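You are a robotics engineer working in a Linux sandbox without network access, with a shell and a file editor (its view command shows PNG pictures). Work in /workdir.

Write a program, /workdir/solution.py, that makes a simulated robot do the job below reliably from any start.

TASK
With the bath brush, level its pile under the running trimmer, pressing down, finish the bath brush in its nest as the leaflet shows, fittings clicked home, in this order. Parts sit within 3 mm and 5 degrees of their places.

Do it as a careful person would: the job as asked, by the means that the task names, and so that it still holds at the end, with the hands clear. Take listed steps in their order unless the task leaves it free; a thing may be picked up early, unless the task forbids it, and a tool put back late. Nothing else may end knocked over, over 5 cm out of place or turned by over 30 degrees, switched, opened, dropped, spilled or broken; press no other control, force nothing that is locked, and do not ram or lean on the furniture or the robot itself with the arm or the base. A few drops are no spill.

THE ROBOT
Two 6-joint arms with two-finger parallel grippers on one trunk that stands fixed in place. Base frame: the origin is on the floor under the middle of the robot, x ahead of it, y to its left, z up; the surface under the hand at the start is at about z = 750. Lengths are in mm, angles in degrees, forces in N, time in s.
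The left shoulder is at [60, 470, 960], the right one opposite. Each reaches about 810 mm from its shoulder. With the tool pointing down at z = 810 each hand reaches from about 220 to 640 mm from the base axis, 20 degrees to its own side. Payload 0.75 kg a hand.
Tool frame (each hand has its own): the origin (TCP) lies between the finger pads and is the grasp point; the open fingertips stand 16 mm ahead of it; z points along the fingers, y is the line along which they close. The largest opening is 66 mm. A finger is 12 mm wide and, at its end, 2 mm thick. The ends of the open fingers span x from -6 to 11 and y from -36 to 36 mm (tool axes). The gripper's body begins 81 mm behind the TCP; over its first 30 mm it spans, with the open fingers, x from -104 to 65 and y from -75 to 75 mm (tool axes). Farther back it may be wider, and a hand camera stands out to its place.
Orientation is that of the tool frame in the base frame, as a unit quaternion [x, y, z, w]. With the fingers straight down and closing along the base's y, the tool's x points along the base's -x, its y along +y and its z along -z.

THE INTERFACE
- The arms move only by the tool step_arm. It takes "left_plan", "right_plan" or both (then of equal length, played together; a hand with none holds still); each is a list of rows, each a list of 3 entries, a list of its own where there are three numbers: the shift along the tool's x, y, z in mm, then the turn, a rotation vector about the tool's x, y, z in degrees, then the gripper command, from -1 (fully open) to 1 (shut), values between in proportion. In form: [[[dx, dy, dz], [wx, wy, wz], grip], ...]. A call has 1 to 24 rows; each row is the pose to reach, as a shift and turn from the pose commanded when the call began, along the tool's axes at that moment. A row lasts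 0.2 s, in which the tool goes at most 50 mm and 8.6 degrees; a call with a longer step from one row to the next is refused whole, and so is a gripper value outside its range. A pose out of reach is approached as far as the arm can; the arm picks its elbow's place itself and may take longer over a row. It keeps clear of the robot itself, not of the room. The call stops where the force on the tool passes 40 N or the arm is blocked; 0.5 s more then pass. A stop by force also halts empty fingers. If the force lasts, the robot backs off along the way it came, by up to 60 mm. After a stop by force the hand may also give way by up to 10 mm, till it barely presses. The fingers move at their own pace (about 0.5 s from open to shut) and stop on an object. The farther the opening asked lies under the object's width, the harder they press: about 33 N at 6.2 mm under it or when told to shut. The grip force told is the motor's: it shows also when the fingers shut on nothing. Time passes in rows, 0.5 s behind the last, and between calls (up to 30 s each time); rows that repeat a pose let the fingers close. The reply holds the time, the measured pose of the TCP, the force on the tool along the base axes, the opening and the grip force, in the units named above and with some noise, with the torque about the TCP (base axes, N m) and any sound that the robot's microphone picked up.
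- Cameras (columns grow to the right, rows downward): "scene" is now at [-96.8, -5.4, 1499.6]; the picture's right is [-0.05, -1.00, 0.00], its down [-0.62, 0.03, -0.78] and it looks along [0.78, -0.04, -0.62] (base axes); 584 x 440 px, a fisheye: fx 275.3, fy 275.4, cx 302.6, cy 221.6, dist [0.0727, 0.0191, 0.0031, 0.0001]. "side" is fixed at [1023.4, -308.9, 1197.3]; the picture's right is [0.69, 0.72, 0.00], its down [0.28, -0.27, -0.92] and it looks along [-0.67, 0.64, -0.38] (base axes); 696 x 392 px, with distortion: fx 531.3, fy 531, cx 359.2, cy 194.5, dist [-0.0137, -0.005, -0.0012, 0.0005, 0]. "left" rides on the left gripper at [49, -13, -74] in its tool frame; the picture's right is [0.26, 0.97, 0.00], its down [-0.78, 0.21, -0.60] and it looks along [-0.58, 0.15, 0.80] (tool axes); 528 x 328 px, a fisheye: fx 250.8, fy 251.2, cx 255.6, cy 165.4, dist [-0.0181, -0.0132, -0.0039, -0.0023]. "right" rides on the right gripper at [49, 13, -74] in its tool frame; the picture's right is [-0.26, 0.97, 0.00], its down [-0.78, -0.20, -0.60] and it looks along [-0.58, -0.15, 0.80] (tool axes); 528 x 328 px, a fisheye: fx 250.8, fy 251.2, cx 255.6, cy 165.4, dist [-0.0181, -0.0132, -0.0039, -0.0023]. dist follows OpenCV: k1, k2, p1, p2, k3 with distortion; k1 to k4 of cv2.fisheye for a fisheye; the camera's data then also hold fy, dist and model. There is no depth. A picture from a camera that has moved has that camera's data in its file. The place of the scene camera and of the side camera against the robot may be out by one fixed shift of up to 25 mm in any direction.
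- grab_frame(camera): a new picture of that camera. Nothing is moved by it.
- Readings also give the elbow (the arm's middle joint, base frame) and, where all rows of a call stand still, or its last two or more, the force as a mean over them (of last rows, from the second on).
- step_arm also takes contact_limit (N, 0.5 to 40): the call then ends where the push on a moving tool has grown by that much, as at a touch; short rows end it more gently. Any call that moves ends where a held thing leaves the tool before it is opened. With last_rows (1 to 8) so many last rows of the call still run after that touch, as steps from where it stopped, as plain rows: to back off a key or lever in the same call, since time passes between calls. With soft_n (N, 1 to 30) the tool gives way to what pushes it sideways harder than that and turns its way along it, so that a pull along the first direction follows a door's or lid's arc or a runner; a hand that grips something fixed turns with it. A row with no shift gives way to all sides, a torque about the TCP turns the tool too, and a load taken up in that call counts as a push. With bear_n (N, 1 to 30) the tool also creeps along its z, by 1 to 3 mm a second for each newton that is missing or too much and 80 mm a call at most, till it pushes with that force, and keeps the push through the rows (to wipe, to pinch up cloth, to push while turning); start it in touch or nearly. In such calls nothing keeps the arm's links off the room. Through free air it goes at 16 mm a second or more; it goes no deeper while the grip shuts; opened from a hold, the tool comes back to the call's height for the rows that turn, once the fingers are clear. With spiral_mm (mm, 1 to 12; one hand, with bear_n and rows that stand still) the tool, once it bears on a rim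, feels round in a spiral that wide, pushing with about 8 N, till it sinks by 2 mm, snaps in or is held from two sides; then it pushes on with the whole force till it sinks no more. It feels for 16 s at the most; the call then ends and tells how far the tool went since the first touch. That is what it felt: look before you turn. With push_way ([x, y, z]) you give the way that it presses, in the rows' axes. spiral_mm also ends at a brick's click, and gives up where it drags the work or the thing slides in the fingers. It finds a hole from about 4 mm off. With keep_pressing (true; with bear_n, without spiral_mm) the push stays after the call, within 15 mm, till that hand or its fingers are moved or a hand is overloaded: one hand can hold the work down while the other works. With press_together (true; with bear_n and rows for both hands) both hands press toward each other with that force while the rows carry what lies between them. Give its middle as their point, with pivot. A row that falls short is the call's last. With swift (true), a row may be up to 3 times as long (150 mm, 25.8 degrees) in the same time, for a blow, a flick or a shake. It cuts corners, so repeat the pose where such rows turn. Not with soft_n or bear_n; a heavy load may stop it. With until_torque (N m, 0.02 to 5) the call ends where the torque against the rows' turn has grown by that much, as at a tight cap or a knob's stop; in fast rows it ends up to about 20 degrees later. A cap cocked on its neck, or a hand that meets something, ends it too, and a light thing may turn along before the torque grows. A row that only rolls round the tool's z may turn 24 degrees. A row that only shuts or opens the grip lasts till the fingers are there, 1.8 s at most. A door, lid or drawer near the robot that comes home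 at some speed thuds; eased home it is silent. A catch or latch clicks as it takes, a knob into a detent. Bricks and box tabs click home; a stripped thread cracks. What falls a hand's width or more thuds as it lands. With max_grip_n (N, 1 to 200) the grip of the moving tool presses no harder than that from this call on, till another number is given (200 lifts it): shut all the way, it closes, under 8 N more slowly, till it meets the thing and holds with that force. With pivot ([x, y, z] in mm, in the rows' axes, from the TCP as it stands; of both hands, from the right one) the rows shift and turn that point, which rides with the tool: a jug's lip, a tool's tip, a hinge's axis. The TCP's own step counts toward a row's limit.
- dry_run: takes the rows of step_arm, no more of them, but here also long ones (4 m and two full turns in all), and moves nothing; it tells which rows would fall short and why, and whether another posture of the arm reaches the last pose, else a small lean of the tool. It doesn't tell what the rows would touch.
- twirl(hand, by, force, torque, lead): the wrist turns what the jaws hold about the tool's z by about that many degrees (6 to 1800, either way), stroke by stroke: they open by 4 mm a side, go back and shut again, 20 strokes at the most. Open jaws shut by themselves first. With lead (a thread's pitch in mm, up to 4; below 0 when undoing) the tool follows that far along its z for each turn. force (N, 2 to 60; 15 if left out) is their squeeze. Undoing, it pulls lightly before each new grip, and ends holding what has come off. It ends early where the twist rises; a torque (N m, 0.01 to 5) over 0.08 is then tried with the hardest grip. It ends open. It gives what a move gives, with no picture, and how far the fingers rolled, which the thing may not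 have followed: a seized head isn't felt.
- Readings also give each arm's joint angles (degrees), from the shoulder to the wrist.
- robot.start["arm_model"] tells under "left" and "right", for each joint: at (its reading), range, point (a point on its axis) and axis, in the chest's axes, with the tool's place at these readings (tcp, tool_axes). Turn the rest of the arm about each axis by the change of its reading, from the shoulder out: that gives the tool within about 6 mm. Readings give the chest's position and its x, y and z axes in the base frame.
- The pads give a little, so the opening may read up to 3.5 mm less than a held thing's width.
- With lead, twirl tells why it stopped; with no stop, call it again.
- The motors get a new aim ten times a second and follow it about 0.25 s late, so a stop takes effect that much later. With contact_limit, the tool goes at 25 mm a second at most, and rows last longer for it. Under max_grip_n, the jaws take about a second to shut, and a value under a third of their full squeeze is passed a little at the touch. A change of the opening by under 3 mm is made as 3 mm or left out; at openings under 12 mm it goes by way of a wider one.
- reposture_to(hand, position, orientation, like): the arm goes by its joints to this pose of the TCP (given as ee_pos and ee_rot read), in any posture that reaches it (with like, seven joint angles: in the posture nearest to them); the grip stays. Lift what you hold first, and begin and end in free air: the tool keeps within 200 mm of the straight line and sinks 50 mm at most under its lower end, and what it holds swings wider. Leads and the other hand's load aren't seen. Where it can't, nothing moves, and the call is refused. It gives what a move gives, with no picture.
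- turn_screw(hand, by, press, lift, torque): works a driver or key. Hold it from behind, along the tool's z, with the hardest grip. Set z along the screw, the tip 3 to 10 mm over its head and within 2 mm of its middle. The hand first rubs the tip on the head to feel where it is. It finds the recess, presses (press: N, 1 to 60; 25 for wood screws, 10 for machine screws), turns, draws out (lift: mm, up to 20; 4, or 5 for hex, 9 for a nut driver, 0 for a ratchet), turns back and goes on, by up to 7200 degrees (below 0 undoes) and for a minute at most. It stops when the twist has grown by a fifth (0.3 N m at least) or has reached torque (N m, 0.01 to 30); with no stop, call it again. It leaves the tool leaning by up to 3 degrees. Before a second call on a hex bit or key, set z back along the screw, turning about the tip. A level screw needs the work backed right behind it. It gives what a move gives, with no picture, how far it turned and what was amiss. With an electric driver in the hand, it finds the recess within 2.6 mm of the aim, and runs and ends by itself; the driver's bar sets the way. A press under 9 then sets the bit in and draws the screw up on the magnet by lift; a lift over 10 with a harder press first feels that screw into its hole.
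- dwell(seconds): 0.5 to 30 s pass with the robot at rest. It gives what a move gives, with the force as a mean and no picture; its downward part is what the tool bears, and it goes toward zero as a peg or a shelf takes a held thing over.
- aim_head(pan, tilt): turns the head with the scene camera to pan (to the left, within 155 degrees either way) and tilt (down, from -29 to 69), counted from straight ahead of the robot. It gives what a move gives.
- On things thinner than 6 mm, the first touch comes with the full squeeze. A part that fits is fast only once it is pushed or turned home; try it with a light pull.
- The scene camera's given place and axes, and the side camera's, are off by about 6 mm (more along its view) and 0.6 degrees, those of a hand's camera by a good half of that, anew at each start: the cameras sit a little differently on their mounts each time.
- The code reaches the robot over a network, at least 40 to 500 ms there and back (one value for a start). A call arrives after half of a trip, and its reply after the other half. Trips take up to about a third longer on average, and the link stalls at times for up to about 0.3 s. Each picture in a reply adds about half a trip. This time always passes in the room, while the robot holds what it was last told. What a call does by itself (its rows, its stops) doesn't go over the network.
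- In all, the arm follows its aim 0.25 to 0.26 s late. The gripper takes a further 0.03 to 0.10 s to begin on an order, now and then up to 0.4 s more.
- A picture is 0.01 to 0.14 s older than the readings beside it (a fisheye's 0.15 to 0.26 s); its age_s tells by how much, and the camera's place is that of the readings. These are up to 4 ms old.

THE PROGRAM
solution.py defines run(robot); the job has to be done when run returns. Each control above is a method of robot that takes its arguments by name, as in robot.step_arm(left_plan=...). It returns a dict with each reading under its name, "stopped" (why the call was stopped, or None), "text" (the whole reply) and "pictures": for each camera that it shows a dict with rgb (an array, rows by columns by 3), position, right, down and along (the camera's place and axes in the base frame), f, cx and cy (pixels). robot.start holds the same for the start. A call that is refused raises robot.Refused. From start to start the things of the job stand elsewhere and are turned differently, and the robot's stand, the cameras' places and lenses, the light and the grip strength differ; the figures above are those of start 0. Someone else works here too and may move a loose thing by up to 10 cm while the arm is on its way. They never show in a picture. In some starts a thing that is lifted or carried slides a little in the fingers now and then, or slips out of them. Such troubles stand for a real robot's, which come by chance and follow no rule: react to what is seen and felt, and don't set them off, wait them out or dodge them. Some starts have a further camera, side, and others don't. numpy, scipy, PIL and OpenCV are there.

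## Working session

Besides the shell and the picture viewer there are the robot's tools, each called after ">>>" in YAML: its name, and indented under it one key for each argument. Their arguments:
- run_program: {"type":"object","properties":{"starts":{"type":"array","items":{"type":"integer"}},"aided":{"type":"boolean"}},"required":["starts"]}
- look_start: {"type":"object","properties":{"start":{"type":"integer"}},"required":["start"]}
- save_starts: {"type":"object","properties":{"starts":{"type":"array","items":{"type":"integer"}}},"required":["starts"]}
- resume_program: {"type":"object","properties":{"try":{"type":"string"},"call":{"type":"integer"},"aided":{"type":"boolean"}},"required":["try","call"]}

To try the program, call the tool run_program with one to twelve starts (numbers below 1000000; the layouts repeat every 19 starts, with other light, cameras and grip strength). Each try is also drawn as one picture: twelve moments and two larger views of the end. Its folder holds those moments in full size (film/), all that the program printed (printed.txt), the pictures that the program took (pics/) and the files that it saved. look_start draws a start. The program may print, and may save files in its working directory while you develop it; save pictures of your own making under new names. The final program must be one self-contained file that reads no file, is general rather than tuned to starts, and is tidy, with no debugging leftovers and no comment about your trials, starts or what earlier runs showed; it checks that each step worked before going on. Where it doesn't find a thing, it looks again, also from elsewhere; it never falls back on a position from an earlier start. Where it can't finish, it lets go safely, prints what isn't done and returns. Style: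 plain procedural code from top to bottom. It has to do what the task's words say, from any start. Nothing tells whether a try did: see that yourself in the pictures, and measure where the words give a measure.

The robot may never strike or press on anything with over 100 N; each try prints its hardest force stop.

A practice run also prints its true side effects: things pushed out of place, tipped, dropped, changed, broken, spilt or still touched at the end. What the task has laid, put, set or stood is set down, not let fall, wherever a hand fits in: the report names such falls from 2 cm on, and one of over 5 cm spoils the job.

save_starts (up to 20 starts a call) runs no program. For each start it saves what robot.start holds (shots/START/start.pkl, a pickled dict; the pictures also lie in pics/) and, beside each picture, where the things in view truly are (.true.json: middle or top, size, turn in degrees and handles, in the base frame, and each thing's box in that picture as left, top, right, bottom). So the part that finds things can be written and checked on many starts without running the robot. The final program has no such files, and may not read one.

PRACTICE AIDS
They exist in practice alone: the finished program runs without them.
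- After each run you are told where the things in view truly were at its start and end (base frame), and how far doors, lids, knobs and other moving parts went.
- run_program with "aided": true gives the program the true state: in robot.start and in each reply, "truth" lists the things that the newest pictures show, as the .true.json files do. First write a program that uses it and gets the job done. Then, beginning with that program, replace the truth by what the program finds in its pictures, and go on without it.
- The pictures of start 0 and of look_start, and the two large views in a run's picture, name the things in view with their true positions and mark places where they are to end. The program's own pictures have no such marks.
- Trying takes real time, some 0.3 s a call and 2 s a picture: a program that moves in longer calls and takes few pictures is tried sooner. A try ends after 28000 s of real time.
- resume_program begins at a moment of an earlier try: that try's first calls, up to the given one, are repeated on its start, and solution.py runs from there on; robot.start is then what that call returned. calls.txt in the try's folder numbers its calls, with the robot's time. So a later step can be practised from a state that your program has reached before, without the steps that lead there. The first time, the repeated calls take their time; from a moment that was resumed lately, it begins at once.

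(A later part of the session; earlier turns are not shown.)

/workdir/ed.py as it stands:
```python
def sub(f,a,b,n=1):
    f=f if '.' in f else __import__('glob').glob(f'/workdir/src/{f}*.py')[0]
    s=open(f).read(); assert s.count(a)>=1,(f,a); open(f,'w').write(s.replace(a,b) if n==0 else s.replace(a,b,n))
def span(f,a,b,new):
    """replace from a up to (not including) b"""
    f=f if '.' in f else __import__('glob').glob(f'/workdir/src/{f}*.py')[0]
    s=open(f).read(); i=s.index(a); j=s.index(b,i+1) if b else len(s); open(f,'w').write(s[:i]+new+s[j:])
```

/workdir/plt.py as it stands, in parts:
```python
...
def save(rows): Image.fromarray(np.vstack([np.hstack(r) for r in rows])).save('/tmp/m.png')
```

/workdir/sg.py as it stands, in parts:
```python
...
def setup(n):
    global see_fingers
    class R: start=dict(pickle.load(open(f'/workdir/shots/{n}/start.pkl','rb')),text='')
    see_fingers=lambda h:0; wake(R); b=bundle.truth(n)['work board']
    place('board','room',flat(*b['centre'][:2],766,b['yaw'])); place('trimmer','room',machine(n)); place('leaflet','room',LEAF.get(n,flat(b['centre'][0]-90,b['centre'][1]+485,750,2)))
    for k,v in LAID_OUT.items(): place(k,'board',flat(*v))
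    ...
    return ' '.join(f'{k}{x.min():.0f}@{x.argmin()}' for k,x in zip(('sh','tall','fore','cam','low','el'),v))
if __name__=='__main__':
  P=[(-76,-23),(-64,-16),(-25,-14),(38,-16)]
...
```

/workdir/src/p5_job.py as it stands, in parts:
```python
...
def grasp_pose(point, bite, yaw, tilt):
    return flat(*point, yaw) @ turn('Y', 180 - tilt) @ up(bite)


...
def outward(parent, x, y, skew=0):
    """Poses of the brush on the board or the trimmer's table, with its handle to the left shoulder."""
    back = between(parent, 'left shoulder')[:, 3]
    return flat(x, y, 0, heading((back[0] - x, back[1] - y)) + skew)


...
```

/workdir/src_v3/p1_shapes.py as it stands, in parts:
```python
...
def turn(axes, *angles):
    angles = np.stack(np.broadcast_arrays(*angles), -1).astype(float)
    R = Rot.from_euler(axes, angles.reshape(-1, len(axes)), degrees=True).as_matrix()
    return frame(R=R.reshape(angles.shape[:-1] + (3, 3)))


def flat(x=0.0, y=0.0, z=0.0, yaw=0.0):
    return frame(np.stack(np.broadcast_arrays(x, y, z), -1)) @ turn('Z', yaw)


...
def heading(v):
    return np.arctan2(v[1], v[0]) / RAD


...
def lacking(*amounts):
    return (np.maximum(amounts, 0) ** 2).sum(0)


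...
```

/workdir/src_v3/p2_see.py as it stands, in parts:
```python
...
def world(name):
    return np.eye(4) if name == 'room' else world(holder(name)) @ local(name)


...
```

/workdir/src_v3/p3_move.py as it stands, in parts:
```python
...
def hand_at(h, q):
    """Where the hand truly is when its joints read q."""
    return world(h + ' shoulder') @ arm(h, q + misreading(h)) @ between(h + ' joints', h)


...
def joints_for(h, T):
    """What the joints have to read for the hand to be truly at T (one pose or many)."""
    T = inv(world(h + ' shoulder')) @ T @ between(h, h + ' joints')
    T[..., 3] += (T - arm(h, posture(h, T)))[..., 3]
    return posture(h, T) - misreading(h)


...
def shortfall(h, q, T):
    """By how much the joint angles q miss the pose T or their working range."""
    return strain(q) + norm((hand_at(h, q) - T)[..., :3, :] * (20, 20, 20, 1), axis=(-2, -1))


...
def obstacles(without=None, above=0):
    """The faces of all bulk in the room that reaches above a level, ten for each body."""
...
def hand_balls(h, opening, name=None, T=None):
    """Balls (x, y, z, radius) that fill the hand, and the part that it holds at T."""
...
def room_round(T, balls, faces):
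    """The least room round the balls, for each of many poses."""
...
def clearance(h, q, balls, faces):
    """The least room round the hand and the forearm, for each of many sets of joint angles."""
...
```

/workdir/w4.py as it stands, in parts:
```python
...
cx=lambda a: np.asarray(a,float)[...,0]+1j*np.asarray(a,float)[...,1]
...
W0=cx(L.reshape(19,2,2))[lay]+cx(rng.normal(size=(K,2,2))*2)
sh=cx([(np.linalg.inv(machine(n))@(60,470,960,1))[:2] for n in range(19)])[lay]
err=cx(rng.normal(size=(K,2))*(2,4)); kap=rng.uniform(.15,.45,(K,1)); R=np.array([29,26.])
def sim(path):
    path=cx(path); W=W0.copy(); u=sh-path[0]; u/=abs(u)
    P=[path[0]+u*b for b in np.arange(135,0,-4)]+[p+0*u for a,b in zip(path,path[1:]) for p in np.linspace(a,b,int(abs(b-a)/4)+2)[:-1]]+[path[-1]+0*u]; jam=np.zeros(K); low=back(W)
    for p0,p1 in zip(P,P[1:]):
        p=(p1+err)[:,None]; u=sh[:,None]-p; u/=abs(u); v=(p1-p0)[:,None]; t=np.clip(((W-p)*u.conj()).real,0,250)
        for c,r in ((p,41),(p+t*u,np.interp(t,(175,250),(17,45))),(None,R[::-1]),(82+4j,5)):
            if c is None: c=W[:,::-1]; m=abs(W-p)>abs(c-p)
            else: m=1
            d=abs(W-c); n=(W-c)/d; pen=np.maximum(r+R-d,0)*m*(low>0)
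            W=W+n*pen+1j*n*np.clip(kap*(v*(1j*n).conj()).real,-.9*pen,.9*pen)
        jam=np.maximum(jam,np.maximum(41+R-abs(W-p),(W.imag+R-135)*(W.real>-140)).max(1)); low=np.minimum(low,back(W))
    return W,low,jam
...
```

```bash
cd /workdir; cat > s3.py <<'EOF'
import sys
src=open('sg.py').read().split("if __name__")[0]; exec(src)
np.set_printoptions(precision=0,suppress=True,linewidth=220)
def st(points,step,sl):
    done = np.r_[0, np.cumsum(norm(np.diff(points, axis=0), axis=1))]
    at = np.linspace(0, done[-1], int(done[-1] / step) + 2)
    x, y = (np.interp(at, done, values) for values in np.transpose(points))
    return flat(x,y,0,np.maximum(heading(outward('trimmer',x,y)[:,:,0].T),180-sl))
def ev(points,sl,along,tilt,low,tall,dip=3):
    h='left'; balls=hand_balls(h,34)
    T=world('trimmer')@st(points,12,sl)@grasp_pose((along,0,11),0,180,tilt)@turn('Y',dip); q=joints_for(h,T); H=hand_at(h,q)
    v=np.array([shortfall(h,q,T).max(),room_round(H,balls,tall).min(),clearance(h,q,balls[:1]*(0,0,1,0),tall).min(),room_round(H,balls[-1:],low).min(),room_round(H,balls[:-1],low).min(),q[:,2].min(),abs(q[:,3]).max()])
    c=20*v[0]+lacking((12-v[1])/2,(10-v[2])/2,(14-v[3])/1.5,4-v[4],(55-v[5])/4,(v[6]-35)/3)+(along-159)**2/200
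    return c,sl,along,tilt,v
P=eval(sys.argv[1]); SL=eval(sys.argv[2])
for n in map(int,sys.argv[3:] or (0,9,1,3,2,11,6,17,7,5)):
    setup(n); low,tall=obstacles('brush',910),obstacles('brush',1002)
    out=[min((ev(P,sl,a,t,low,tall) for a in (177,189) for t in range(46,90,3)),key=lambda o:o[0]) for sl in SL]
    print(n,' | '.join(f'c{o[0]:.0f} s{o[1]} {o[2]}/{o[3]} {o[4].round().astype(int).tolist()}'.replace(', ',' ') for o in out))
EOF
echo "sh tall fore cam low elbow q4"; echo full right; python s3.py "[(-76,-20),(-25,-13),(5,-13),(38,-19)]" "(14,18,22)" & 
python s3.py "[(-76,-9),(-25,-6),(12,0)]" "(18,20,22)" 2 11 6 17 7 5 > /tmp/o2; wait; echo first; cat /tmp/o2
```

```text
sh tall fore cam low elbow q4
full right
0 c136 s14 189/64 [0 31 69 3 7 22 40] | c58 s18 189/79 [1 24 54 5 4 51 22] | c30 s22 189/76 [0 22 52 7 6 48 0]
9 c5 s14 177/55 [0 12 76 20 8 50 39] | c5 s18 189/55 [0 12 65 20 8 58 33] | c15 s22 189/79 [0 8 54 15 4 82 27]
1 c21 s14 189/55 [0 20 58 20 8 41 41] | c10 s18 189/55 [0 12 47 20 8 46 36] | c30 s22 189/58 [0 3 40 15 3 54 36]
3 c167 s14 189/64 [0 31 8 3 7 25 56] | c97 s18 189/64 [0 19 12 6 7 33 52] | c49 s22 189/64 [0 5 7 16 5 37 40]
2 c474 s14 189/70 [10 36 7 3 5 19 70] | c291 s18 189/70 [1 22 1 7 7 19 70] | c196 s22 189/67 [2 9 -2 18 7 19 54]
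11 c384 s14 189/67 [10 37 26 3 5 19 55] | c116 s18 189/82 [3 21 11 6 -1 43 36] | c37 s22 189/79 [0 10 3 14 4 41 17]
6 c649 s14 189/73 [19 34 30 10 3 19 75] | c407 s18 189/82 [9 24 12 3 -4 23 55] | c142 s22 189/82 [2 8 -3 14 1 28 34]
17 c892 s14 189/85 [17 36 -4 6 -5 19 87] | c709 s18 189/79 [13 24 -6 16 2 19 87] | c637 s22 189/73 [15 10 -9 30 4 19 72]
7 c1003 s14 189/88 [25 38 37 11 -9 19 82] | c835 s18 189/88 [17 23 25 11 -13 19 68] | c437 s22 189/85 [13 13 7 14 -4 19 47]
5 c1546 s14 189/88 [53 36 32 10 -5 19 87] | c1280 s18 189/88 [43 31 18 11 -5 19 82] | c1090 s22 189/85 [39 25 12 8 -6 19 68]
first
2 c43 s18 189/61 [0 20 13 37 7 32 42] | c31 s20 189/61 [0 16 15 42 7 35 38] | c23 s22 189/64 [0 12 12 48 7 43 43]
11 c23 s18 189/64 [0 22 22 37 7 40 31] | c23 s20 189/64 [0 17 14 43 7 40 21] | c14 s22 189/79 [0 18 6 31 5 59 12]
6 c67 s18 189/67 [0 24 16 37 7 28 46] | c55 s20 189/67 [0 19 6 43 7 30 39] | c55 s22 189/70 [2 13 8 48 7 38 32]
17 c198 s18 189/70 [0 26 -2 37 7 24 64] | c150 s20 189/70 [0 19 3 43 7 30 64] | c117 s22 189/67 [0 13 -1 48 7 26 52]
7 c295 s18 189/73 [5 23 31 41 6 19 67] | c207 s20 189/73 [2 18 26 42 6 19 62] | c89 s22 189/88 [2 22 6 11 -2 44 38]
5 c655 s18 189/85 [14 30 24 19 -3 19 82] | c481 s20 189/85 [10 25 19 14 -1 19 75] | c503 s22 189/88 [10 23 11 3 -6 19 61]
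```

```bash
cd /workdir; cat > /tmp/e.py <<'EOF'
from ed import *
sub('w4.py',"""def sim(path):
    path=cx(path); W=W0.copy(); u=sh-path[0]; u/=abs(u)""","""def sim(path):
    sl=[40]*34+[s for a,b in zip(path,path[1:]) for s in np.linspace(a[2],b[2],int(norm((b-a)[:2])/4)+2)[:-1]]+[path[-1][2]]
    path=cx(path); W=W0.copy(); u=sh-path[0]; u/=abs(u)""")
sub('w4.py',"for p0,p1 in zip(P,P[1:]):","for p0,p1,s in zip(P,P[1:],sl[1:]):")
sub('w4.py',"u=sh[:,None]-p; u/=abs(u);","u=np.exp(1j*np.maximum(np.angle(sh[:,None]-p),np.pi-s*np.pi/180));")
EOF
PYTHONPATH=. python /tmp/e.py
R="(-159,-37,40),(-96,-36,40),(-76,-23,40)"; L="(-113,50,40),(-107,40,40),(-108,-2,40),(-76,-9,40)"
python w4.py "[$R,(-64,-16,40),(-25,-13,40),(5,-13,40),(38,-19,40)]" \
 "[$R,(-60,-14,22),(-25,-8,20),(12,-8,20),(-25,-8,20),(-76,-14,20),(-50,-12,40),(5,-12,40),(38,-19,40)]" \
 "[$R,(-60,-14,22),(-25,-4,20),(12,-2,20),(-25,-4,20),(-76,-14,20),(-50,-12,40),(5,-12,40),(38,-17,40)]" \
 "[$L,(-60,-12,40),(-25,-12,40),(5,-4,40),(22,12,40),(38,30,40)]" \
 "[$L,(-60,-10,22),(-25,-4,20),(12,8,20),(-25,-4,20),(-76,-9,20),(-50,-9,40),(-25,-4,40),(12,8,40),(38,30,40)]" \
 "[$L,(-60,-6,22),(-25,4,20),(10,16,20),(-25,4,20),(-76,-9,20),(-50,-4,40),(-25,4,40),(10,16,40),(36,42,40)]"
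```

```text
[[-159, -37, 40], [-96, -36, 40], [-76, -23, 40], [-64, -16, 40], [-25, -13, 40], [5, -13, 40], [38, -19, 40]] 6.8 
 drop [2 0 0 0 0 0 0 0 0 0 0 0 0 0 0 0 0 0 0] 
 jam  [0 0 0 0 0 0 0 0 0 0 0 0 0 0 0 0 0 0 0]
[[-159, -37, 40], [-96, -36, 40], [-76, -23, 40], [-60, -14, 22], [-25, -8, 20], [12, -8, 20], [-25, -8, 20], [-76, -14, 20], [-50, -12, 40], [5, -12, 40], [38, -19, 40]] 9.7 
 drop [2 0 0 0 0 0 0 0 0 0 0 0 0 0 0 0 0 0 0] 
 jam  [0 0 0 0 0 0 0 0 0 0 0 0 0 0 0 0 0 0 0]
[[-159, -37, 40], [-96, -36, 40], [-76, -23, 40], [-60, -14, 22], [-25, -4, 20], [12, -2, 20], [-25, -4, 20], [-76, -14, 20], [-50, -12, 40], [5, -12, 40], [38, -17, 40]] 9.9 
 drop [0 0 0 0 0 0 0 0 0 0 0 0 0 0 0 0 0 0 0] 
 jam  [0 0 0 1 0 0 0 0 0 0 0 0 0 0 0 0 0 0 0]
[[-113, 50, 40], [-107, 40, 40], [-108, -2, 40], [-76, -9, 40], [-60, -12, 40], [-25, -12, 40], [5, -4, 40], [22, 12, 40], [38, 30, 40]] 14.1 
 drop [0 0 0 0 0 3 0 0 0 0 0 0 0 0 0 0 0 0 0] 
 jam  [0 0 0 0 0 0 0 0 0 0 1 0 5 0 2 0 0 0 0]
[[-113, 50, 40], [-107, 40, 40], [-108, -2, 40], [-76, -9, 40], [-60, -10, 22], [-25, -4, 20], [12, 8, 20], [-25, -4, 20], [-76, -9, 20], [-50, -9, 40], [-25, -4, 40], [12, 8, 40], [38, 30, 40]] 17.6 
 drop [0 0 0 0 0 3 0 0 0 0 0 0 0 0 0 0 0 0 0] 
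 jam  [0 0 0 0 0 0 0 0 0 0 1 0 6 0 2 0 0 0 0]
[[-113, 50, 40], [-107, 40, 40], [-108, -2, 40], [-76, -9, 40], [-60, -6, 22], [-25, 4, 20], [10, 16, 20], [-25, 4, 20], [-76, -9, 20], [-50, -4, 40], [-25, 4, 40], [10, 16, 40], [36, 42, 40]] 30.5 
 drop [0 0 0 0 0 3 0 0 0 0 0 0 0 0 0 0 0 0 0] 
 jam  [0 0 0 0 1 0 0 0 0 1 0 0 7 0 2 6 0 0 0]
```

```bash
cd /workdir; grep -B6 -m1 RAISED runs/045_start249/printed.txt | cut -c1-220; echo; grep -B6 -m1 RAISED runs/045_start257/printed.txt | cut -c1-220; echo;  grep -B8 -m1 RAISED runs/045_start254/printed.txt | cut -c1-260; python - <<'EOF'
from PIL import Image
a=[Image.open(f'/workdir/runs/045_start{s}.jpg').resize((792,492)) for s in ('249/fit129','257/fit081')]
m=Image.new('RGB',(1584,492)); m.paste(a[0],(0,0)); m.paste(a[1],(792,0)); m.save('/tmp/m.jpg')
EOF
```

```text
[124 174s] look l l-0.53 l+0.04 r-1.00 bh0.08 tr0.46 held [190.2  -0.4  11.9 103.1  -0.1 147. ]
[125 174s] look l l-0.53 l+0.06 r-1.00 bh0.09 tr0.48 held [190.6  -0.5   9.8 103.6  -0.2 147. ]
[126 174s] look r l-0.95 r-0.84 r+0.60 bh0.09 tr0.56 
[127 176s] jaws (50,) {} 49.7 0.0 moved [-1.7 -1.6  1.7]
[128 177s] drive l [ 646  120 1022] miss [ 1.   1.5 -0.7] F [ 0 -1 -4] w 49.7 q [ 31  29  85   0 -10  -1]
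[129 177s] look l l-1.00 l+0.27 r-1.00 r+1.00 bh0.07 tr0.41 
[129 177s] > let_go RAISED Lost('the brush is not where it was')

[77 110s] look l l-0.28 l+0.50 bh0.24 tr0.29 held [ 138.9    4.     4.5  -79.7  -22.8 -157. ]
[78 110s] look l l-0.26 l+0.38 bh0.29 tr0.28 held [139.3   3.8   4.5  81.   23.  158.9]
[78 110s] > set_down [-118.2   36.7   14.    -3.8   18.   144.7] TRUE [ 723  148 1015] yaw 154.0 tilt 10 est-true [28.  -8.7 -1.2]
[79 113s] jaws (50,) {} 49.8 0.1 moved [-0.5  0.1  1.7]
[80 114s] drive l [ 695  163 1016] miss [-0.3 -1.7  0.2] F [ 0 -1 -4] w 49.8 q [28 35 63 -4 20  2]
[81 114s] look l l-0.97 l+1.00 bh0.20 tr0.41 
[81 114s] > let_go RAISED Lost('the brush is not where it was')

[46 66s] drive l [351  85 773] miss [-0.7 -1.2  0.3] F [-1  4  5] w 55.4 q [ 68  36 125  47 -49 -12]
[47 67s] jaws (0,) {} 33.7 32.9 moved [ 0.2 -0.2  0.5]
[48 67s] look l bd0.24 bh0.49 gp0.74 tr0.40 r10.86 r20.91 r30.91 pd0.63 et0.52 lp0.60 held [110.7  -0.1   7.4  90.1  -0.6 155.6]
[48 67s] > take left brush in hand [110.7  -0.1   7.4  90.1  -0.6 155.6] w 33.7 TRUE [386  71 789] yaw 153.0 tilt 0 est-true [-4.9 -1.6 -0.1]
[49 69s] drive l [350  85 796] miss [-0.9 -0.2  0.5] F [ 2 -4 -9] w 33.7 q [ 68  32 126  49 -48 -15]
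[50 69s] look l bd0.50 bh0.44 gp0.59 tr0.49 r10.86 r20.91 r30.90 pd0.87 et0.61 lp0.59 held [111.4  -0.    7.2  89.1  -0.6 156. ]
[51 69s]    TEXT stopped in row 4 (left hand): the held thing left the tool; the commanded pose is now the measured one
[51 72s] drive l [381  41 844] miss [-187.4 -184.1 -167. ] F [0 0 1] w 0.0 q [ 61  27 120  33 -33  -7]
[51 72s] > carry RAISED Trouble('the left arm was stopped on its way')
```

View /tmp/m.jpg

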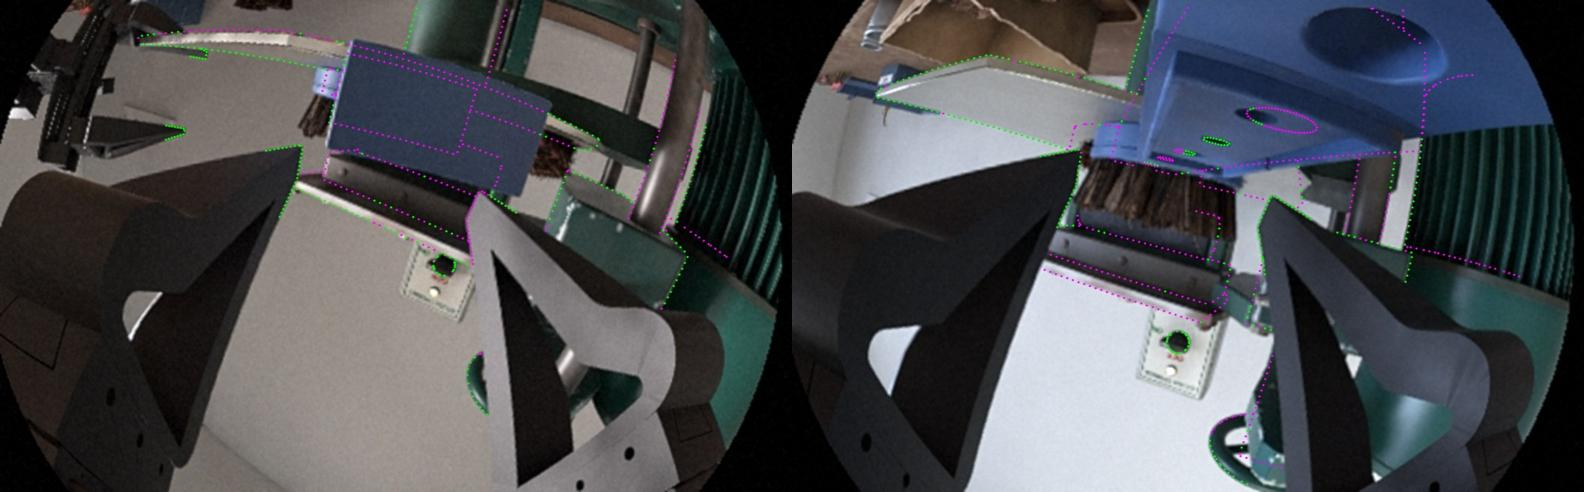

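```bash
cd /workdir; cat pr.sh; bash pr.sh 045_start257 44 81 'look|>|TEXT' 200 | tail -32;  bash pr.sh 045_start249 85 126 'look|take|TEXT' 160
```

```text
# pr.sh run from to [grep]
awk -v a=$2 -v b=$3 '{n=substr($1,2)+0} n>=a&&n<=b' runs/$1/printed.txt | grep -E "${4:-.}" | sed -E 's/ +/ /g; s/\[ /[/g; s/ \]/]/g' | cut -c1-${5:-170}
[45 67s] look l l-0.12 bd0.28 bh0.26 gp0.61 tr0.36 r10.12 r21.00 r30.81 lp0.32 
[48 69s] look l bd0.21 bh0.28 gp0.72 tr0.52 r11.00 r20.94 r30.90 et0.50 lp0.48 held [112.2 1.1 7.3 -88.5 -0.4 -156.2]
[49 69s] look l l-0.03 bd0.15 bh0.07 gp0.72 tr0.54 r11.00 r20.94 r30.87 et0.50 lp0.48 held [109.9 1.9 7.7 -88. -7. -150.9]
[49 69s] > take left brush in hand [109.9 1.9 7.7 -88. -7. -150.9] w 33.6 TRUE [378 46 789] yaw 152.0 tilt 0 est-true [-1.1 -1.7 -1.1]
[51 73s] look l l-0.02 bd0.29 bh0.04 gp0.58 tr0.37 r10.90 r20.97 r30.88 et0.55 lp0.43 held [109.5 1.4 7.4 -85.8 -7.8 -152.1]
[52 73s] look l l-0.09 bd0.26 bh0.03 gp0.59 tr0.38 r10.90 r20.97 r30.85 et0.51 lp0.44 held [113.2 0.9 9.8 -86.7 -13.9 -145.3]
[55 82s] look l bh0.03 tr0.18 held [112. -0.5 10.8 -88.2 -13.7 -145.3]
[56 82s] look l l-0.00 bh0.03 tr0.18 held [112.4 -0.1 11.9 -89.3 -13.6 -145.2]
[56 82s] > carry brush in hand [112.4 -0.1 11.9 -89.3 -13.6 -145.2] TRUE [603 217 1027] yaw 167.0 tilt 3 est-true [-0.3 -4.9 -8.8]
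[58 85s] look l l-0.45 bh0.04 tr0.37 held [112.4 -0.1 11.9 -89.4 -13.8 -145.2]
[59 85s] look l l-0.53 bh0.06 tr0.36 held [114.1 -0.5 6.6 -83.9 -14.1 -146.3]
[61 88s] look l l-0.55 bh0.04 tr0.34 held [113.9 -0.6 6.6 -84.1 -13.5 -145.9]
[62 88s] look l l-0.36 bh0.17 tr0.32 held [122.5 0.4 4.5 -77.3 -20.8 -157.]
[62 88s] > aim brush [-199.7 83.7 23.3 -8.4 9.8 154.] TRUE [649 174 1023] yaw 166.0 tilt 11 est-true [11.2 -3. -1.1]
[64 93s] look l l-0.28 bh0.17 tr0.32 held [122.4 0.4 4.4 -77.5 -21. -156.9]
[65 93s] look l l-0.29 bh0.15 tr0.26 held [126.9 0.6 4. -76.2 -24. -156.8]
[67 95s] look l l-0.38 bh0.12 tr0.36 held [126.8 0.6 4. -76.7 -24.6 -156.8]
[68 95s] look l l-0.34 bh0.11 tr0.26 held [131.4 2. 2.5 -78.7 -19.5 -158.4]
[68 95s] > aim brush [-150.6 84. 6.4 -0.4 -2.4 156.2] TRUE [689 171 1016] yaw 165.0 tilt 12 est-true [21.1 -3.5 -0.5]
[70 99s] look l l-0.26 l+0.12 bh0.15 tr0.33 held [130.6 2.4 3.8 -80.2 -19.5 -157.6]
[71 99s] look l l-0.27 bh0.14 tr0.30 held [133.8 3.5 3.2 -80.3 -17.7 -156.8]
[73 101s] look l l-0.26 l+0.12 bh0.18 tr0.30 held [133.7 3.5 3.1 -79.7 -16.4 -156.5]
[74 101s] look l l-0.27 l+0.50 bh0.16 tr0.31 held [138. 4.4 4.6 -77.9 -18.4 -157.2]
[74 101s] > aim brush [-107.9 46.7 6. -2.5 0.1 151.6] TRUE [730 144 1015] yaw 161.0 tilt 10 est-true [26.2 -5.8 -2.]
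[77 110s] look l l-0.28 l+0.50 bh0.24 tr0.29 held [138.9 4. 4.5 -79.7 -22.8 -157.]
[78 110s] look l l-0.26 l+0.38 bh0.29 tr0.28 held [139.3 3.8 4.5 81. 23. 158.9]
[78 110s] > set_down [-118.2 36.7 14. -3.8 18. 144.7] TRUE [723 148 1015] yaw 154.0 tilt 10 est-true [28. -8.7 -1.2]
[81 114s] look l l-0.97 l+1.00 bh0.20 tr0.41 
[81 114s] > let_go RAISED Lost('the brush is not where it was')
[86 115s] look l l-0.73 r+0.81 bh0.56 tr0.57 held [159.1 -0.3 11.3 84.4 -0.6 158.9]
[89 118s] look l l-0.96 l+0.27 r+0.60 bh0.82 tr0.66 
[91 123s] look l l-1.00 l+0.31 r-1.00 r+0.88 bh0.72 tr0.57 
[93 125s] look l l-1.00 l+0.31 r-1.00 bh0.85 tr0.49 
[96 127s] look l l-0.83 l+0.12 r-1.00 bh0.76 tr0.50 held [188.6 -0.3 12.2 123. 0. 131.2]
[96 127s] > take left brush in hand [188.6 -0.3 12.2 123. 0. 131.2] w 33.5 TRUE [743 69 1013] yaw 150.0 tilt 0 est-true [2.8 -6.6 0.3]
[97 127s] look r l-0.42 l+0.50 r-0.87 r+0.57 bh0.68 tr0.51 
[118 161s] look r l-0.47 r-0.87 r+0.64 bh0.09 tr0.48 
[124 174s] look l l-0.53 l+0.04 r-1.00 bh0.08 tr0.46 held [190.2 -0.4 11.9 103.1 -0.1 147.]
[125 174s] look l l-0.53 l+0.06 r-1.00 bh0.09 tr0.48 held [190.6 -0.5 9.8 103.6 -0.2 147.]
[126 174s] look r l-0.95 r-0.84 r+0.60 bh0.09 tr0.56 
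```

```bash
cd /workdir; cat > mm.py <<'EOF'
import sys
from PIL import Image
a=sys.argv[1:]; ims=[]
for x in a:
    if '_' in x: run=x; continue
    ims.append(Image.open(f'/workdir/runs/{run}/fit{int(x):03d}.jpg').resize((660,410)))
n=2; m=Image.new('RGB',(660*n,410*((len(ims)+n-1)//n)))
for i,im in enumerate(ims): m.paste(im,(660*(i%n),410*(i//n)))
m.save('/tmp/m.jpg',quality=88)
EOF
python mm.py 045_start257 45 48 49 56; grep -h carrying_grasp runs/045*/printed.txt | cut -c1-100; grep -H -m1 "> carry brush in hand \[ *1[0-9][0-9]" runs/045*/printed.txt | cut -c10-200
```

```text
[24 26s] > carrying_grasp 112.0 46 [   0.   72. -116.] [138.  32. -28.]
[139 195s] > carrying_grasp 112.0 46 [   0.   72. -116.] [138.  32. -29.]
[24 34s] > carrying_grasp 112.0 30 [  10.   45. -175.] [122.  60.  24.]
[137 247s] > carrying_grasp 112.0 30 [  10.   45. -174.] [123.  59.  23.]
[24 26s] > carrying_grasp 112.0 53 [   0.   63. -118.] [127.  52. -36.]
[24 26s] > carrying_grasp 112.0 53 [  10.   72. -120.] [132.  55. -40.]
[24 27s] > carrying_grasp 136.0 60 [  10.   72. -124.] [107.  54. -39.]
[24 30s] > carrying_grasp 112.0 53 [ -20.   36. -116.] [134.  51. -40.]
[24 28s] > carrying_grasp 112.0 60 [ -10.   54. -117.] [124.  47. -48.]
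[24 27s] > carrying_grasp 112.0 30 [  10.   72. -166.] [130.  70.  24.]
[24 28s] > carrying_grasp 112.0 60 [   0.   54. -120.] [120.  47. -44.]
[24 32s] > carrying_grasp 112.0 53 [ -20.   72. -164.] [117. -58. -36.]
[24 28s] > carrying_grasp 112.0 30 [-180.   45.   -9.] [106.  49.  28.]
[24 26s] > carrying_grasp 116.0 53 [-170.   45.    9.] [ 94. -43. -16.]
[137 192s] > carrying_grasp 116.0 53 [-170.   45.    9.] [ 94. -42. -17.]
start247/printed.txt:[52 70s] > carry brush in hand [110.9  -0.1   6.5  70.5  -0.1 165.5] TRUE [ 552  259 1031] yaw 157.0 tilt 1 est-true [ 1.5  1.8 -1.3]
start248/printed.txt:[52 96s] > carry brush in hand [ 111.4   -0.2    7.7  -46.5    0.3 -173.3] TRUE [ 475  201 1029] yaw 146.0 tilt 1 est-true [-6.5 -0.4  0.5]
start249/printed.txt:[53 72s] > carry brush in hand [ 111.9    0.     6.3  -79.8    0.1 -161.3] TRUE [ 525  148 1031] yaw 146.0 tilt 1 est-true [ 3.6 -2.3  0.8]
start250/printed.txt:[52 72s] > carry brush in hand [ 111.9   -0.     5.8  -78.8    0.5 -161.7] TRUE [ 523  190 1029] yaw 149.0 tilt 1 est-true [-3.1  4.1  2.4]
start252/printed.txt:[53 79s] > carry brush in hand [ 136.5    0.2    5.9  -90.    -0.3 -155.9] TRUE [ 614  163 1030] yaw 151.0 tilt 1 est-true [2.1 4.1 0.1]
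start253/printed.txt:[52 81s] > carry brush in hand [110.   -0.1   8.1  80.9  -0.5 160.6] TRUE [ 597  244 1032] yaw 158.0 tilt 0 est-true [ 0.4 -0.9 -0.6]
start256/printed.txt:[53 80s] > carry brush in hand [ 109.9   -0.     7.9  -47.1    0.7 -173.7] TRUE [ 464  234 1036] yaw 150.0 tilt 1 est-true [-4.5  3.5  0.5]
start257/printed.txt:[56 82s] > carry brush in hand [ 112.4   -0.1   11.9  -89.3  -13.6 -145.2] TRUE [ 603  217 1027] yaw 167.0 tilt 3 est-true [-0.3 -4.9 -8.8]
start261/printed.txt:[53 92s] > carry brush in hand [ 112.4   -0.4    5.3  -78.5    0.2 -161.9] TRUE [ 537  157 1025] yaw 147.0 tilt 1 est-true [-17.2  -6.    1.6]
start262/printed.txt:[51 65s] > carry brush in hand [111.1   0.    6.2  46.8  -0.4 173.4] TRUE [ 470  237 1034] yaw 149.0 tilt 0 est-true [-7.1  0.6  0.1]
start264/printed.txt:[52 68s] > carry brush in hand [115.1  -0.1   4.8  80.1   0.2 161.1] TRUE [ 536  110 1031] yaw 142.0 tilt 1 est-true [1.7 5.6 1.5]
```

View /tmp/m.jpg

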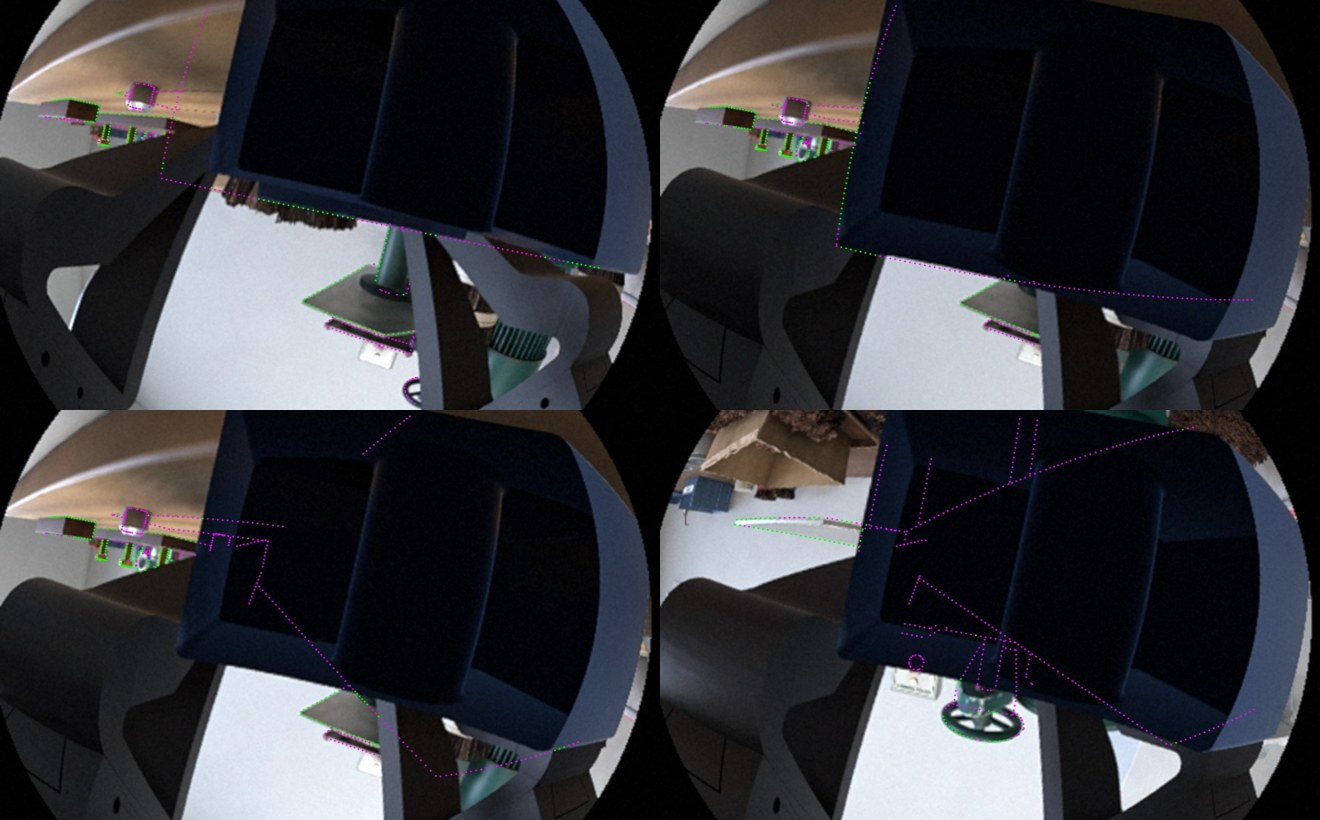

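```bash
cd /workdir; ls runs/045_start254 | grep -v fit; bash pr.sh 045_start247 335 378 '>|TEXT' 190 | tail -12; bash pr.sh 045_start247 372 378 'drive|look' 150; echo; bash pr.sh 045_start264 178 219 '>|TEXT|held' 190 | cut -c1-170 | sed -E 's/look.*(gp[0-9.]+).*held/\1 held/' | tail -24
```

```text
calls.txt
dev.pkl
film
film.png
pics
printed.txt
solution.py
[338 473s] > take left eyelet in hand [-0.1 -0.2 15.9 2. -14.3 14.9] w 16.5 TRUE [486 19 778] yaw -89.0 tilt 0 est-true [2.7 0.6 -0.5]
[342 480s] > carry eyelet in hand [0.1 -0.1 15.8 2. -15.8 14.8] TRUE [359 147 809] yaw -118.0 tilt 1 est-true [2.7 0.3 -0.7]
[345 489s] > rock_in eyelet in by 1.4 [3.5 -0.3 15.9 0.1 -0.3 -0.6] [2 -6 8] TRUE [359 144 795] yaw -119.0 tilt 3 est-true [2. -0.3 -1.2]
[351 500s] > rock_in eyelet in by 1.1 [3.3 -1.2 16.2 0.2 -0.2 -0.4] [0 -2 7] TRUE [357 143 795] yaw -120.0 tilt 6 est-true [2.8 -0.6 -0.9]
[357 511s] > rock_in eyelet in by 1.0 [3.6 -0.9 16.3 0.1 -0.3 -0.7] [2 -4 9] TRUE [358 142 795] yaw -120.0 tilt 8 est-true [2.1 -0.3 -0.7]
[363 522s] > rock_in eyelet in by 0.6 [3.2 -1.2 16.7 0.1 0. -0.8] [2 -3 8] TRUE [357 143 795] yaw -120.0 tilt 7 est-true [2.7 -1.1 -0.4]
[369 534s] > rock_in eyelet in by 0.6 [1.6 -2. 16.7 -0.2 0.5 -1.1] [-3 0 10] TRUE [357 144 795] yaw -121.0 tilt 5 est-true [2.1 -0.8 -0.4]
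[375 548s] > rock_in eyelet in by 5.7 [-10.5 0.4 11.6 1.4 -0.9 -0.9] [-8 3 13] TRUE [359 153 796] yaw -121.0 tilt 17 est-true [2.1 2.7 -6.4]
[377 548s] > fit_part RAISED Trouble('the left arm cannot reach')
[372 537s] look l l-0.95 l+0.75 bd0.77 bh0.93 gp0.71 r20.93 r30.87 et0.72 held [1.6 0.3 15.7 5.1 -39.2 13.9]
[373 543s] drive l [362 140 806] miss [-0.2 0.5 -0.] F [-5 6 0] w 16.5 q [42 22 111 23 32 -47]
[374 543s] look l l-0.92 l+0.95 bd0.90 bh0.95 gp0.99 r20.94 r30.91 et0.81 lp0.77 held [1.8 0.3 15.6 5.2 -39.8 13.9]
[376 548s] look l l-0.83 l+0.71 bd0.58 bh0.82 gp0.77 r10.94 r20.72 r30.81 et0.20 held [2. 0.3 16. 5.7 -47.1 13.4]
[377 548s] look l l-1.00 l+0.88 bd0.61 bh0.94 gp0.76 r10.94 r20.72 r30.84 et0.79 held [-2. 0.6 10.1 11.8 -21.6 19.3]

[179 248s] > lay_in_nest [0.9 -0.6 0. -0. 0.1 -0.] TRUE [399 -141 789] yaw 90.0 tilt 0 est-true [3.1 4.8 -0.1]
[179 248s] > choose grip right tilt 24 [54. 65. 37. 16. 61. -45.] [40. 35. 94. 29. 41. -74.]
[188 258s] gp0.81 held [1.8 0.1 3.7 0.2 -23.8 0.1]
[188 258s] > take right grip in hand [1.8 0.1 3.7 0.2 -23.8 0.1] w 23.3 TRUE [399 92 772] yaw 90.0 tilt 0 est-true [0.4 5.5 0.4]
[190 261s] gp0.88 held [1.8 0.1 3.7 0.1 -23.8 0.1]
[192 266s] gp0.73 held [1.8 0.1 3.8 0.2 -23.8 0.1]
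[192 266s] > carry grip in hand [1.8 0.1 3.8 0.2 -23.8 0.1] TRUE [400 -93 805] yaw 90.0 tilt 0 est-true [2.8 6.2 0.1]
[194 268s] gp0.76 held [1.8 0.1 3.8 0.2 -23.8 0.1]
[196 269s] gp0.60 held [1.8 0.1 3.8 0.3 -23.9 0.2]
[196 269s] > aim grip [0.3 -0.4 6.3 0.1 -0.2 -0.1] TRUE [400 -94 796] yaw 90.0 tilt 0 est-true [2.3 5.6 -0.2]
[198 272s] gp0.61 held [2. 0.1 3.7 0.2 -24. 0.2]
[201 275s] gp0.73 held [2.1 0. 3.5 0.2 -24.1 0.3]
[201 275s] > aim grip [0.2 0.1 6.8 -0. 0.1 -0.2] TRUE [399 -93 796] yaw 90.0 tilt 0 est-true [2.9 4.6 0.3]
[203 277s] gp0.64 held [2.1 0. 3.5 0.2 -24.3 0.3]
[206 280s] gp0.72 held [2.2 -0. 3.5 0.1 -24.4 0.4]
[206 280s] > aim grip [-0.3 0.2 5.8 0.2 0.3 -0.3] TRUE [399 -94 795] yaw 90.0 tilt 0 est-true [2.8 5. 0.4]
[208 282s] gp0.63 held [2.2 -0. 3.5 0.1 -24.6 0.3]
[211 285s] gp0.65 held [2.3 -0. 3.5 0. -24.6 0.3]
[211 285s] > aim grip [-0. -1.1 6.6 -0.3 0.1 0.3] TRUE [400 -94 796] yaw 90.0 tilt 1 est-true [3. 5.3 0.2]
[213 288s] gp0.63 held [2.3 -0. 3.4 0. -24.7 0.3]
[216 290s] gp0.61 held [2.3 -0. 3.5 0. -24.7 0.3]
[216 290s] > aim grip [1.1 -0.5 6.4 0.1 0.1 0.2] TRUE [400 -93 796] yaw 90.0 tilt 0 est-true [2.5 5.3 0.1]
[218 293s] gp0.64 held [2.2 -0. 3.4 0. -24.9 0.3]
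[219 295s] > lay_grip RAISED Trouble('the grip does not sink into its bed')
```

```bash
cd /workdir; python mm.py 045_start247 344 346 045_start264 203 218; bash pr.sh 045_start264 196 219 'drive' 130; grep -h "lay_grip" runs/04[345]*/printed.txt | cut -c1-150; bash pr.sh 045_start247 342 352 'drive|held' 170 | sed -E 's/look.*(et[0-9.]+).*held/\1 held/'
```

```text
[197 272s] drive r [401 -87 789] miss [-0.5 0.1 2.] F [0 -1 6] w 23.3 q [40 35 94 29 42 -74]
[199 274s] drive r [403 -86 795] miss [0.2 -0. 0.4] F [-1 0 -4] w 23.3 q [40 34 93 28 42 -73]
[200 275s] drive r [401 -87 794] miss [-1. -0.6 -0.1] F [1 1 3] w 23.3 q [40 34 94 28 42 -73]
[202 277s] drive r [402 -86 790] miss [0.5 0.8 3.4] F [0 1 7] w 23.3 q [40 34 94 29 41 -74]
[204 279s] drive r [404 -85 796] miss [0.3 0. -0.] F [0 0 -5] w 23.3 q [40 34 93 29 42 -73]
[205 280s] drive r [401 -87 793] miss [-1.1 -0.9 -1.] F [-1 -1 3] w 23.3 q [40 34 94 29 42 -73]
[207 282s] drive r [403 -86 790] miss [1. 0.6 3.4] F [-2 -1 7] w 23.3 q [40 34 94 30 41 -75]
[209 284s] drive r [404 -85 796] miss [0.3 0.4 0.3] F [0 0 -4] w 23.3 q [40 34 93 29 42 -74]
[210 285s] drive r [402 -87 794] miss [-0.1 -0.6 -0.] F [1 1 2] w 23.3 q [40 34 94 29 42 -74]
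[212 288s] drive r [403 -86 790] miss [1.1 0.1 3.4] F [-1 -1 8] w 23.3 q [40 34 94 30 41 -75]
[214 290s] drive r [404 -85 796] miss [0.4 0.9 0.2] F [1 -1 -6] w 23.3 q [40 34 94 29 42 -74]
[215 290s] drive r [401 -86 794] miss [-0.7 0.3 -0.] F [0 1 3] w 23.3 q [40 34 94 29 42 -74]
[217 293s] drive r [403 -86 790] miss [1. 0.2 3.4] F [-1 0 8] w 23.3 q [40 34 94 30 41 -75]
[219 295s] drive r [404 -85 796] miss [0.3 0.4 0.3] F [1 0 -4] w 23.3 q [40 34 94 30 41 -74]
[196 275s] > lay_grip [ 0.   0.2  0.3 -1.4  1.2  0.1] TRUE [359 204 789] yaw -89.0 tilt 0 est-true [1.5 1.8 1. ]
[197 354s] > lay_grip [ 0.8 -0.   0.4 -0.1 -0.9 -0. ] TRUE [268 110 791] yaw -89.0 tilt 2 est-true [-3.2 -2.1 -1.3]
[219 295s] > lay_grip RAISED Trouble('the grip does not sink into its bed')
    lay_in_nest(); lay_grip()
  File "solution.py", line 1288, in lay_grip
[342 480s] et0.85 held [0.1 -0.1 15.8 2. -15.8 14.8]
[343 484s] drive l [362 144 806] miss [0.2 0.9 -0.1] F [-5 6 2] w 16.5 q [47 32 91 1 62 -24]
[344 484s] et0.91 held [0.1 -0.1 15.9 2.3 -15.3 14.9]
[346 489s] et0.80 held [0. -0.1 15.9 2.5 -17.9 14.8]
[347 491s] drive l [361 145 807] miss [0.3 1. 0.6] F [0 2 -5] w 16.5 q [43 22 109 16 36 -39]
[348 491s] et0.84 held [0.2 -0.1 15.8 2.2 -18.3 14.8]
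[349 495s] drive l [362 142 805] miss [0.1 0.8 -0.6] F [-5 8 0] w 16.5 q [47 31 93 2 59 -25]
[350 495s] et0.89 held [0.3 -0.1 15.8 2.2 -17.7 14.8]
[352 500s] et0.83 held [0.4 0. 15.8 3.6 -22.6 14.8]
```

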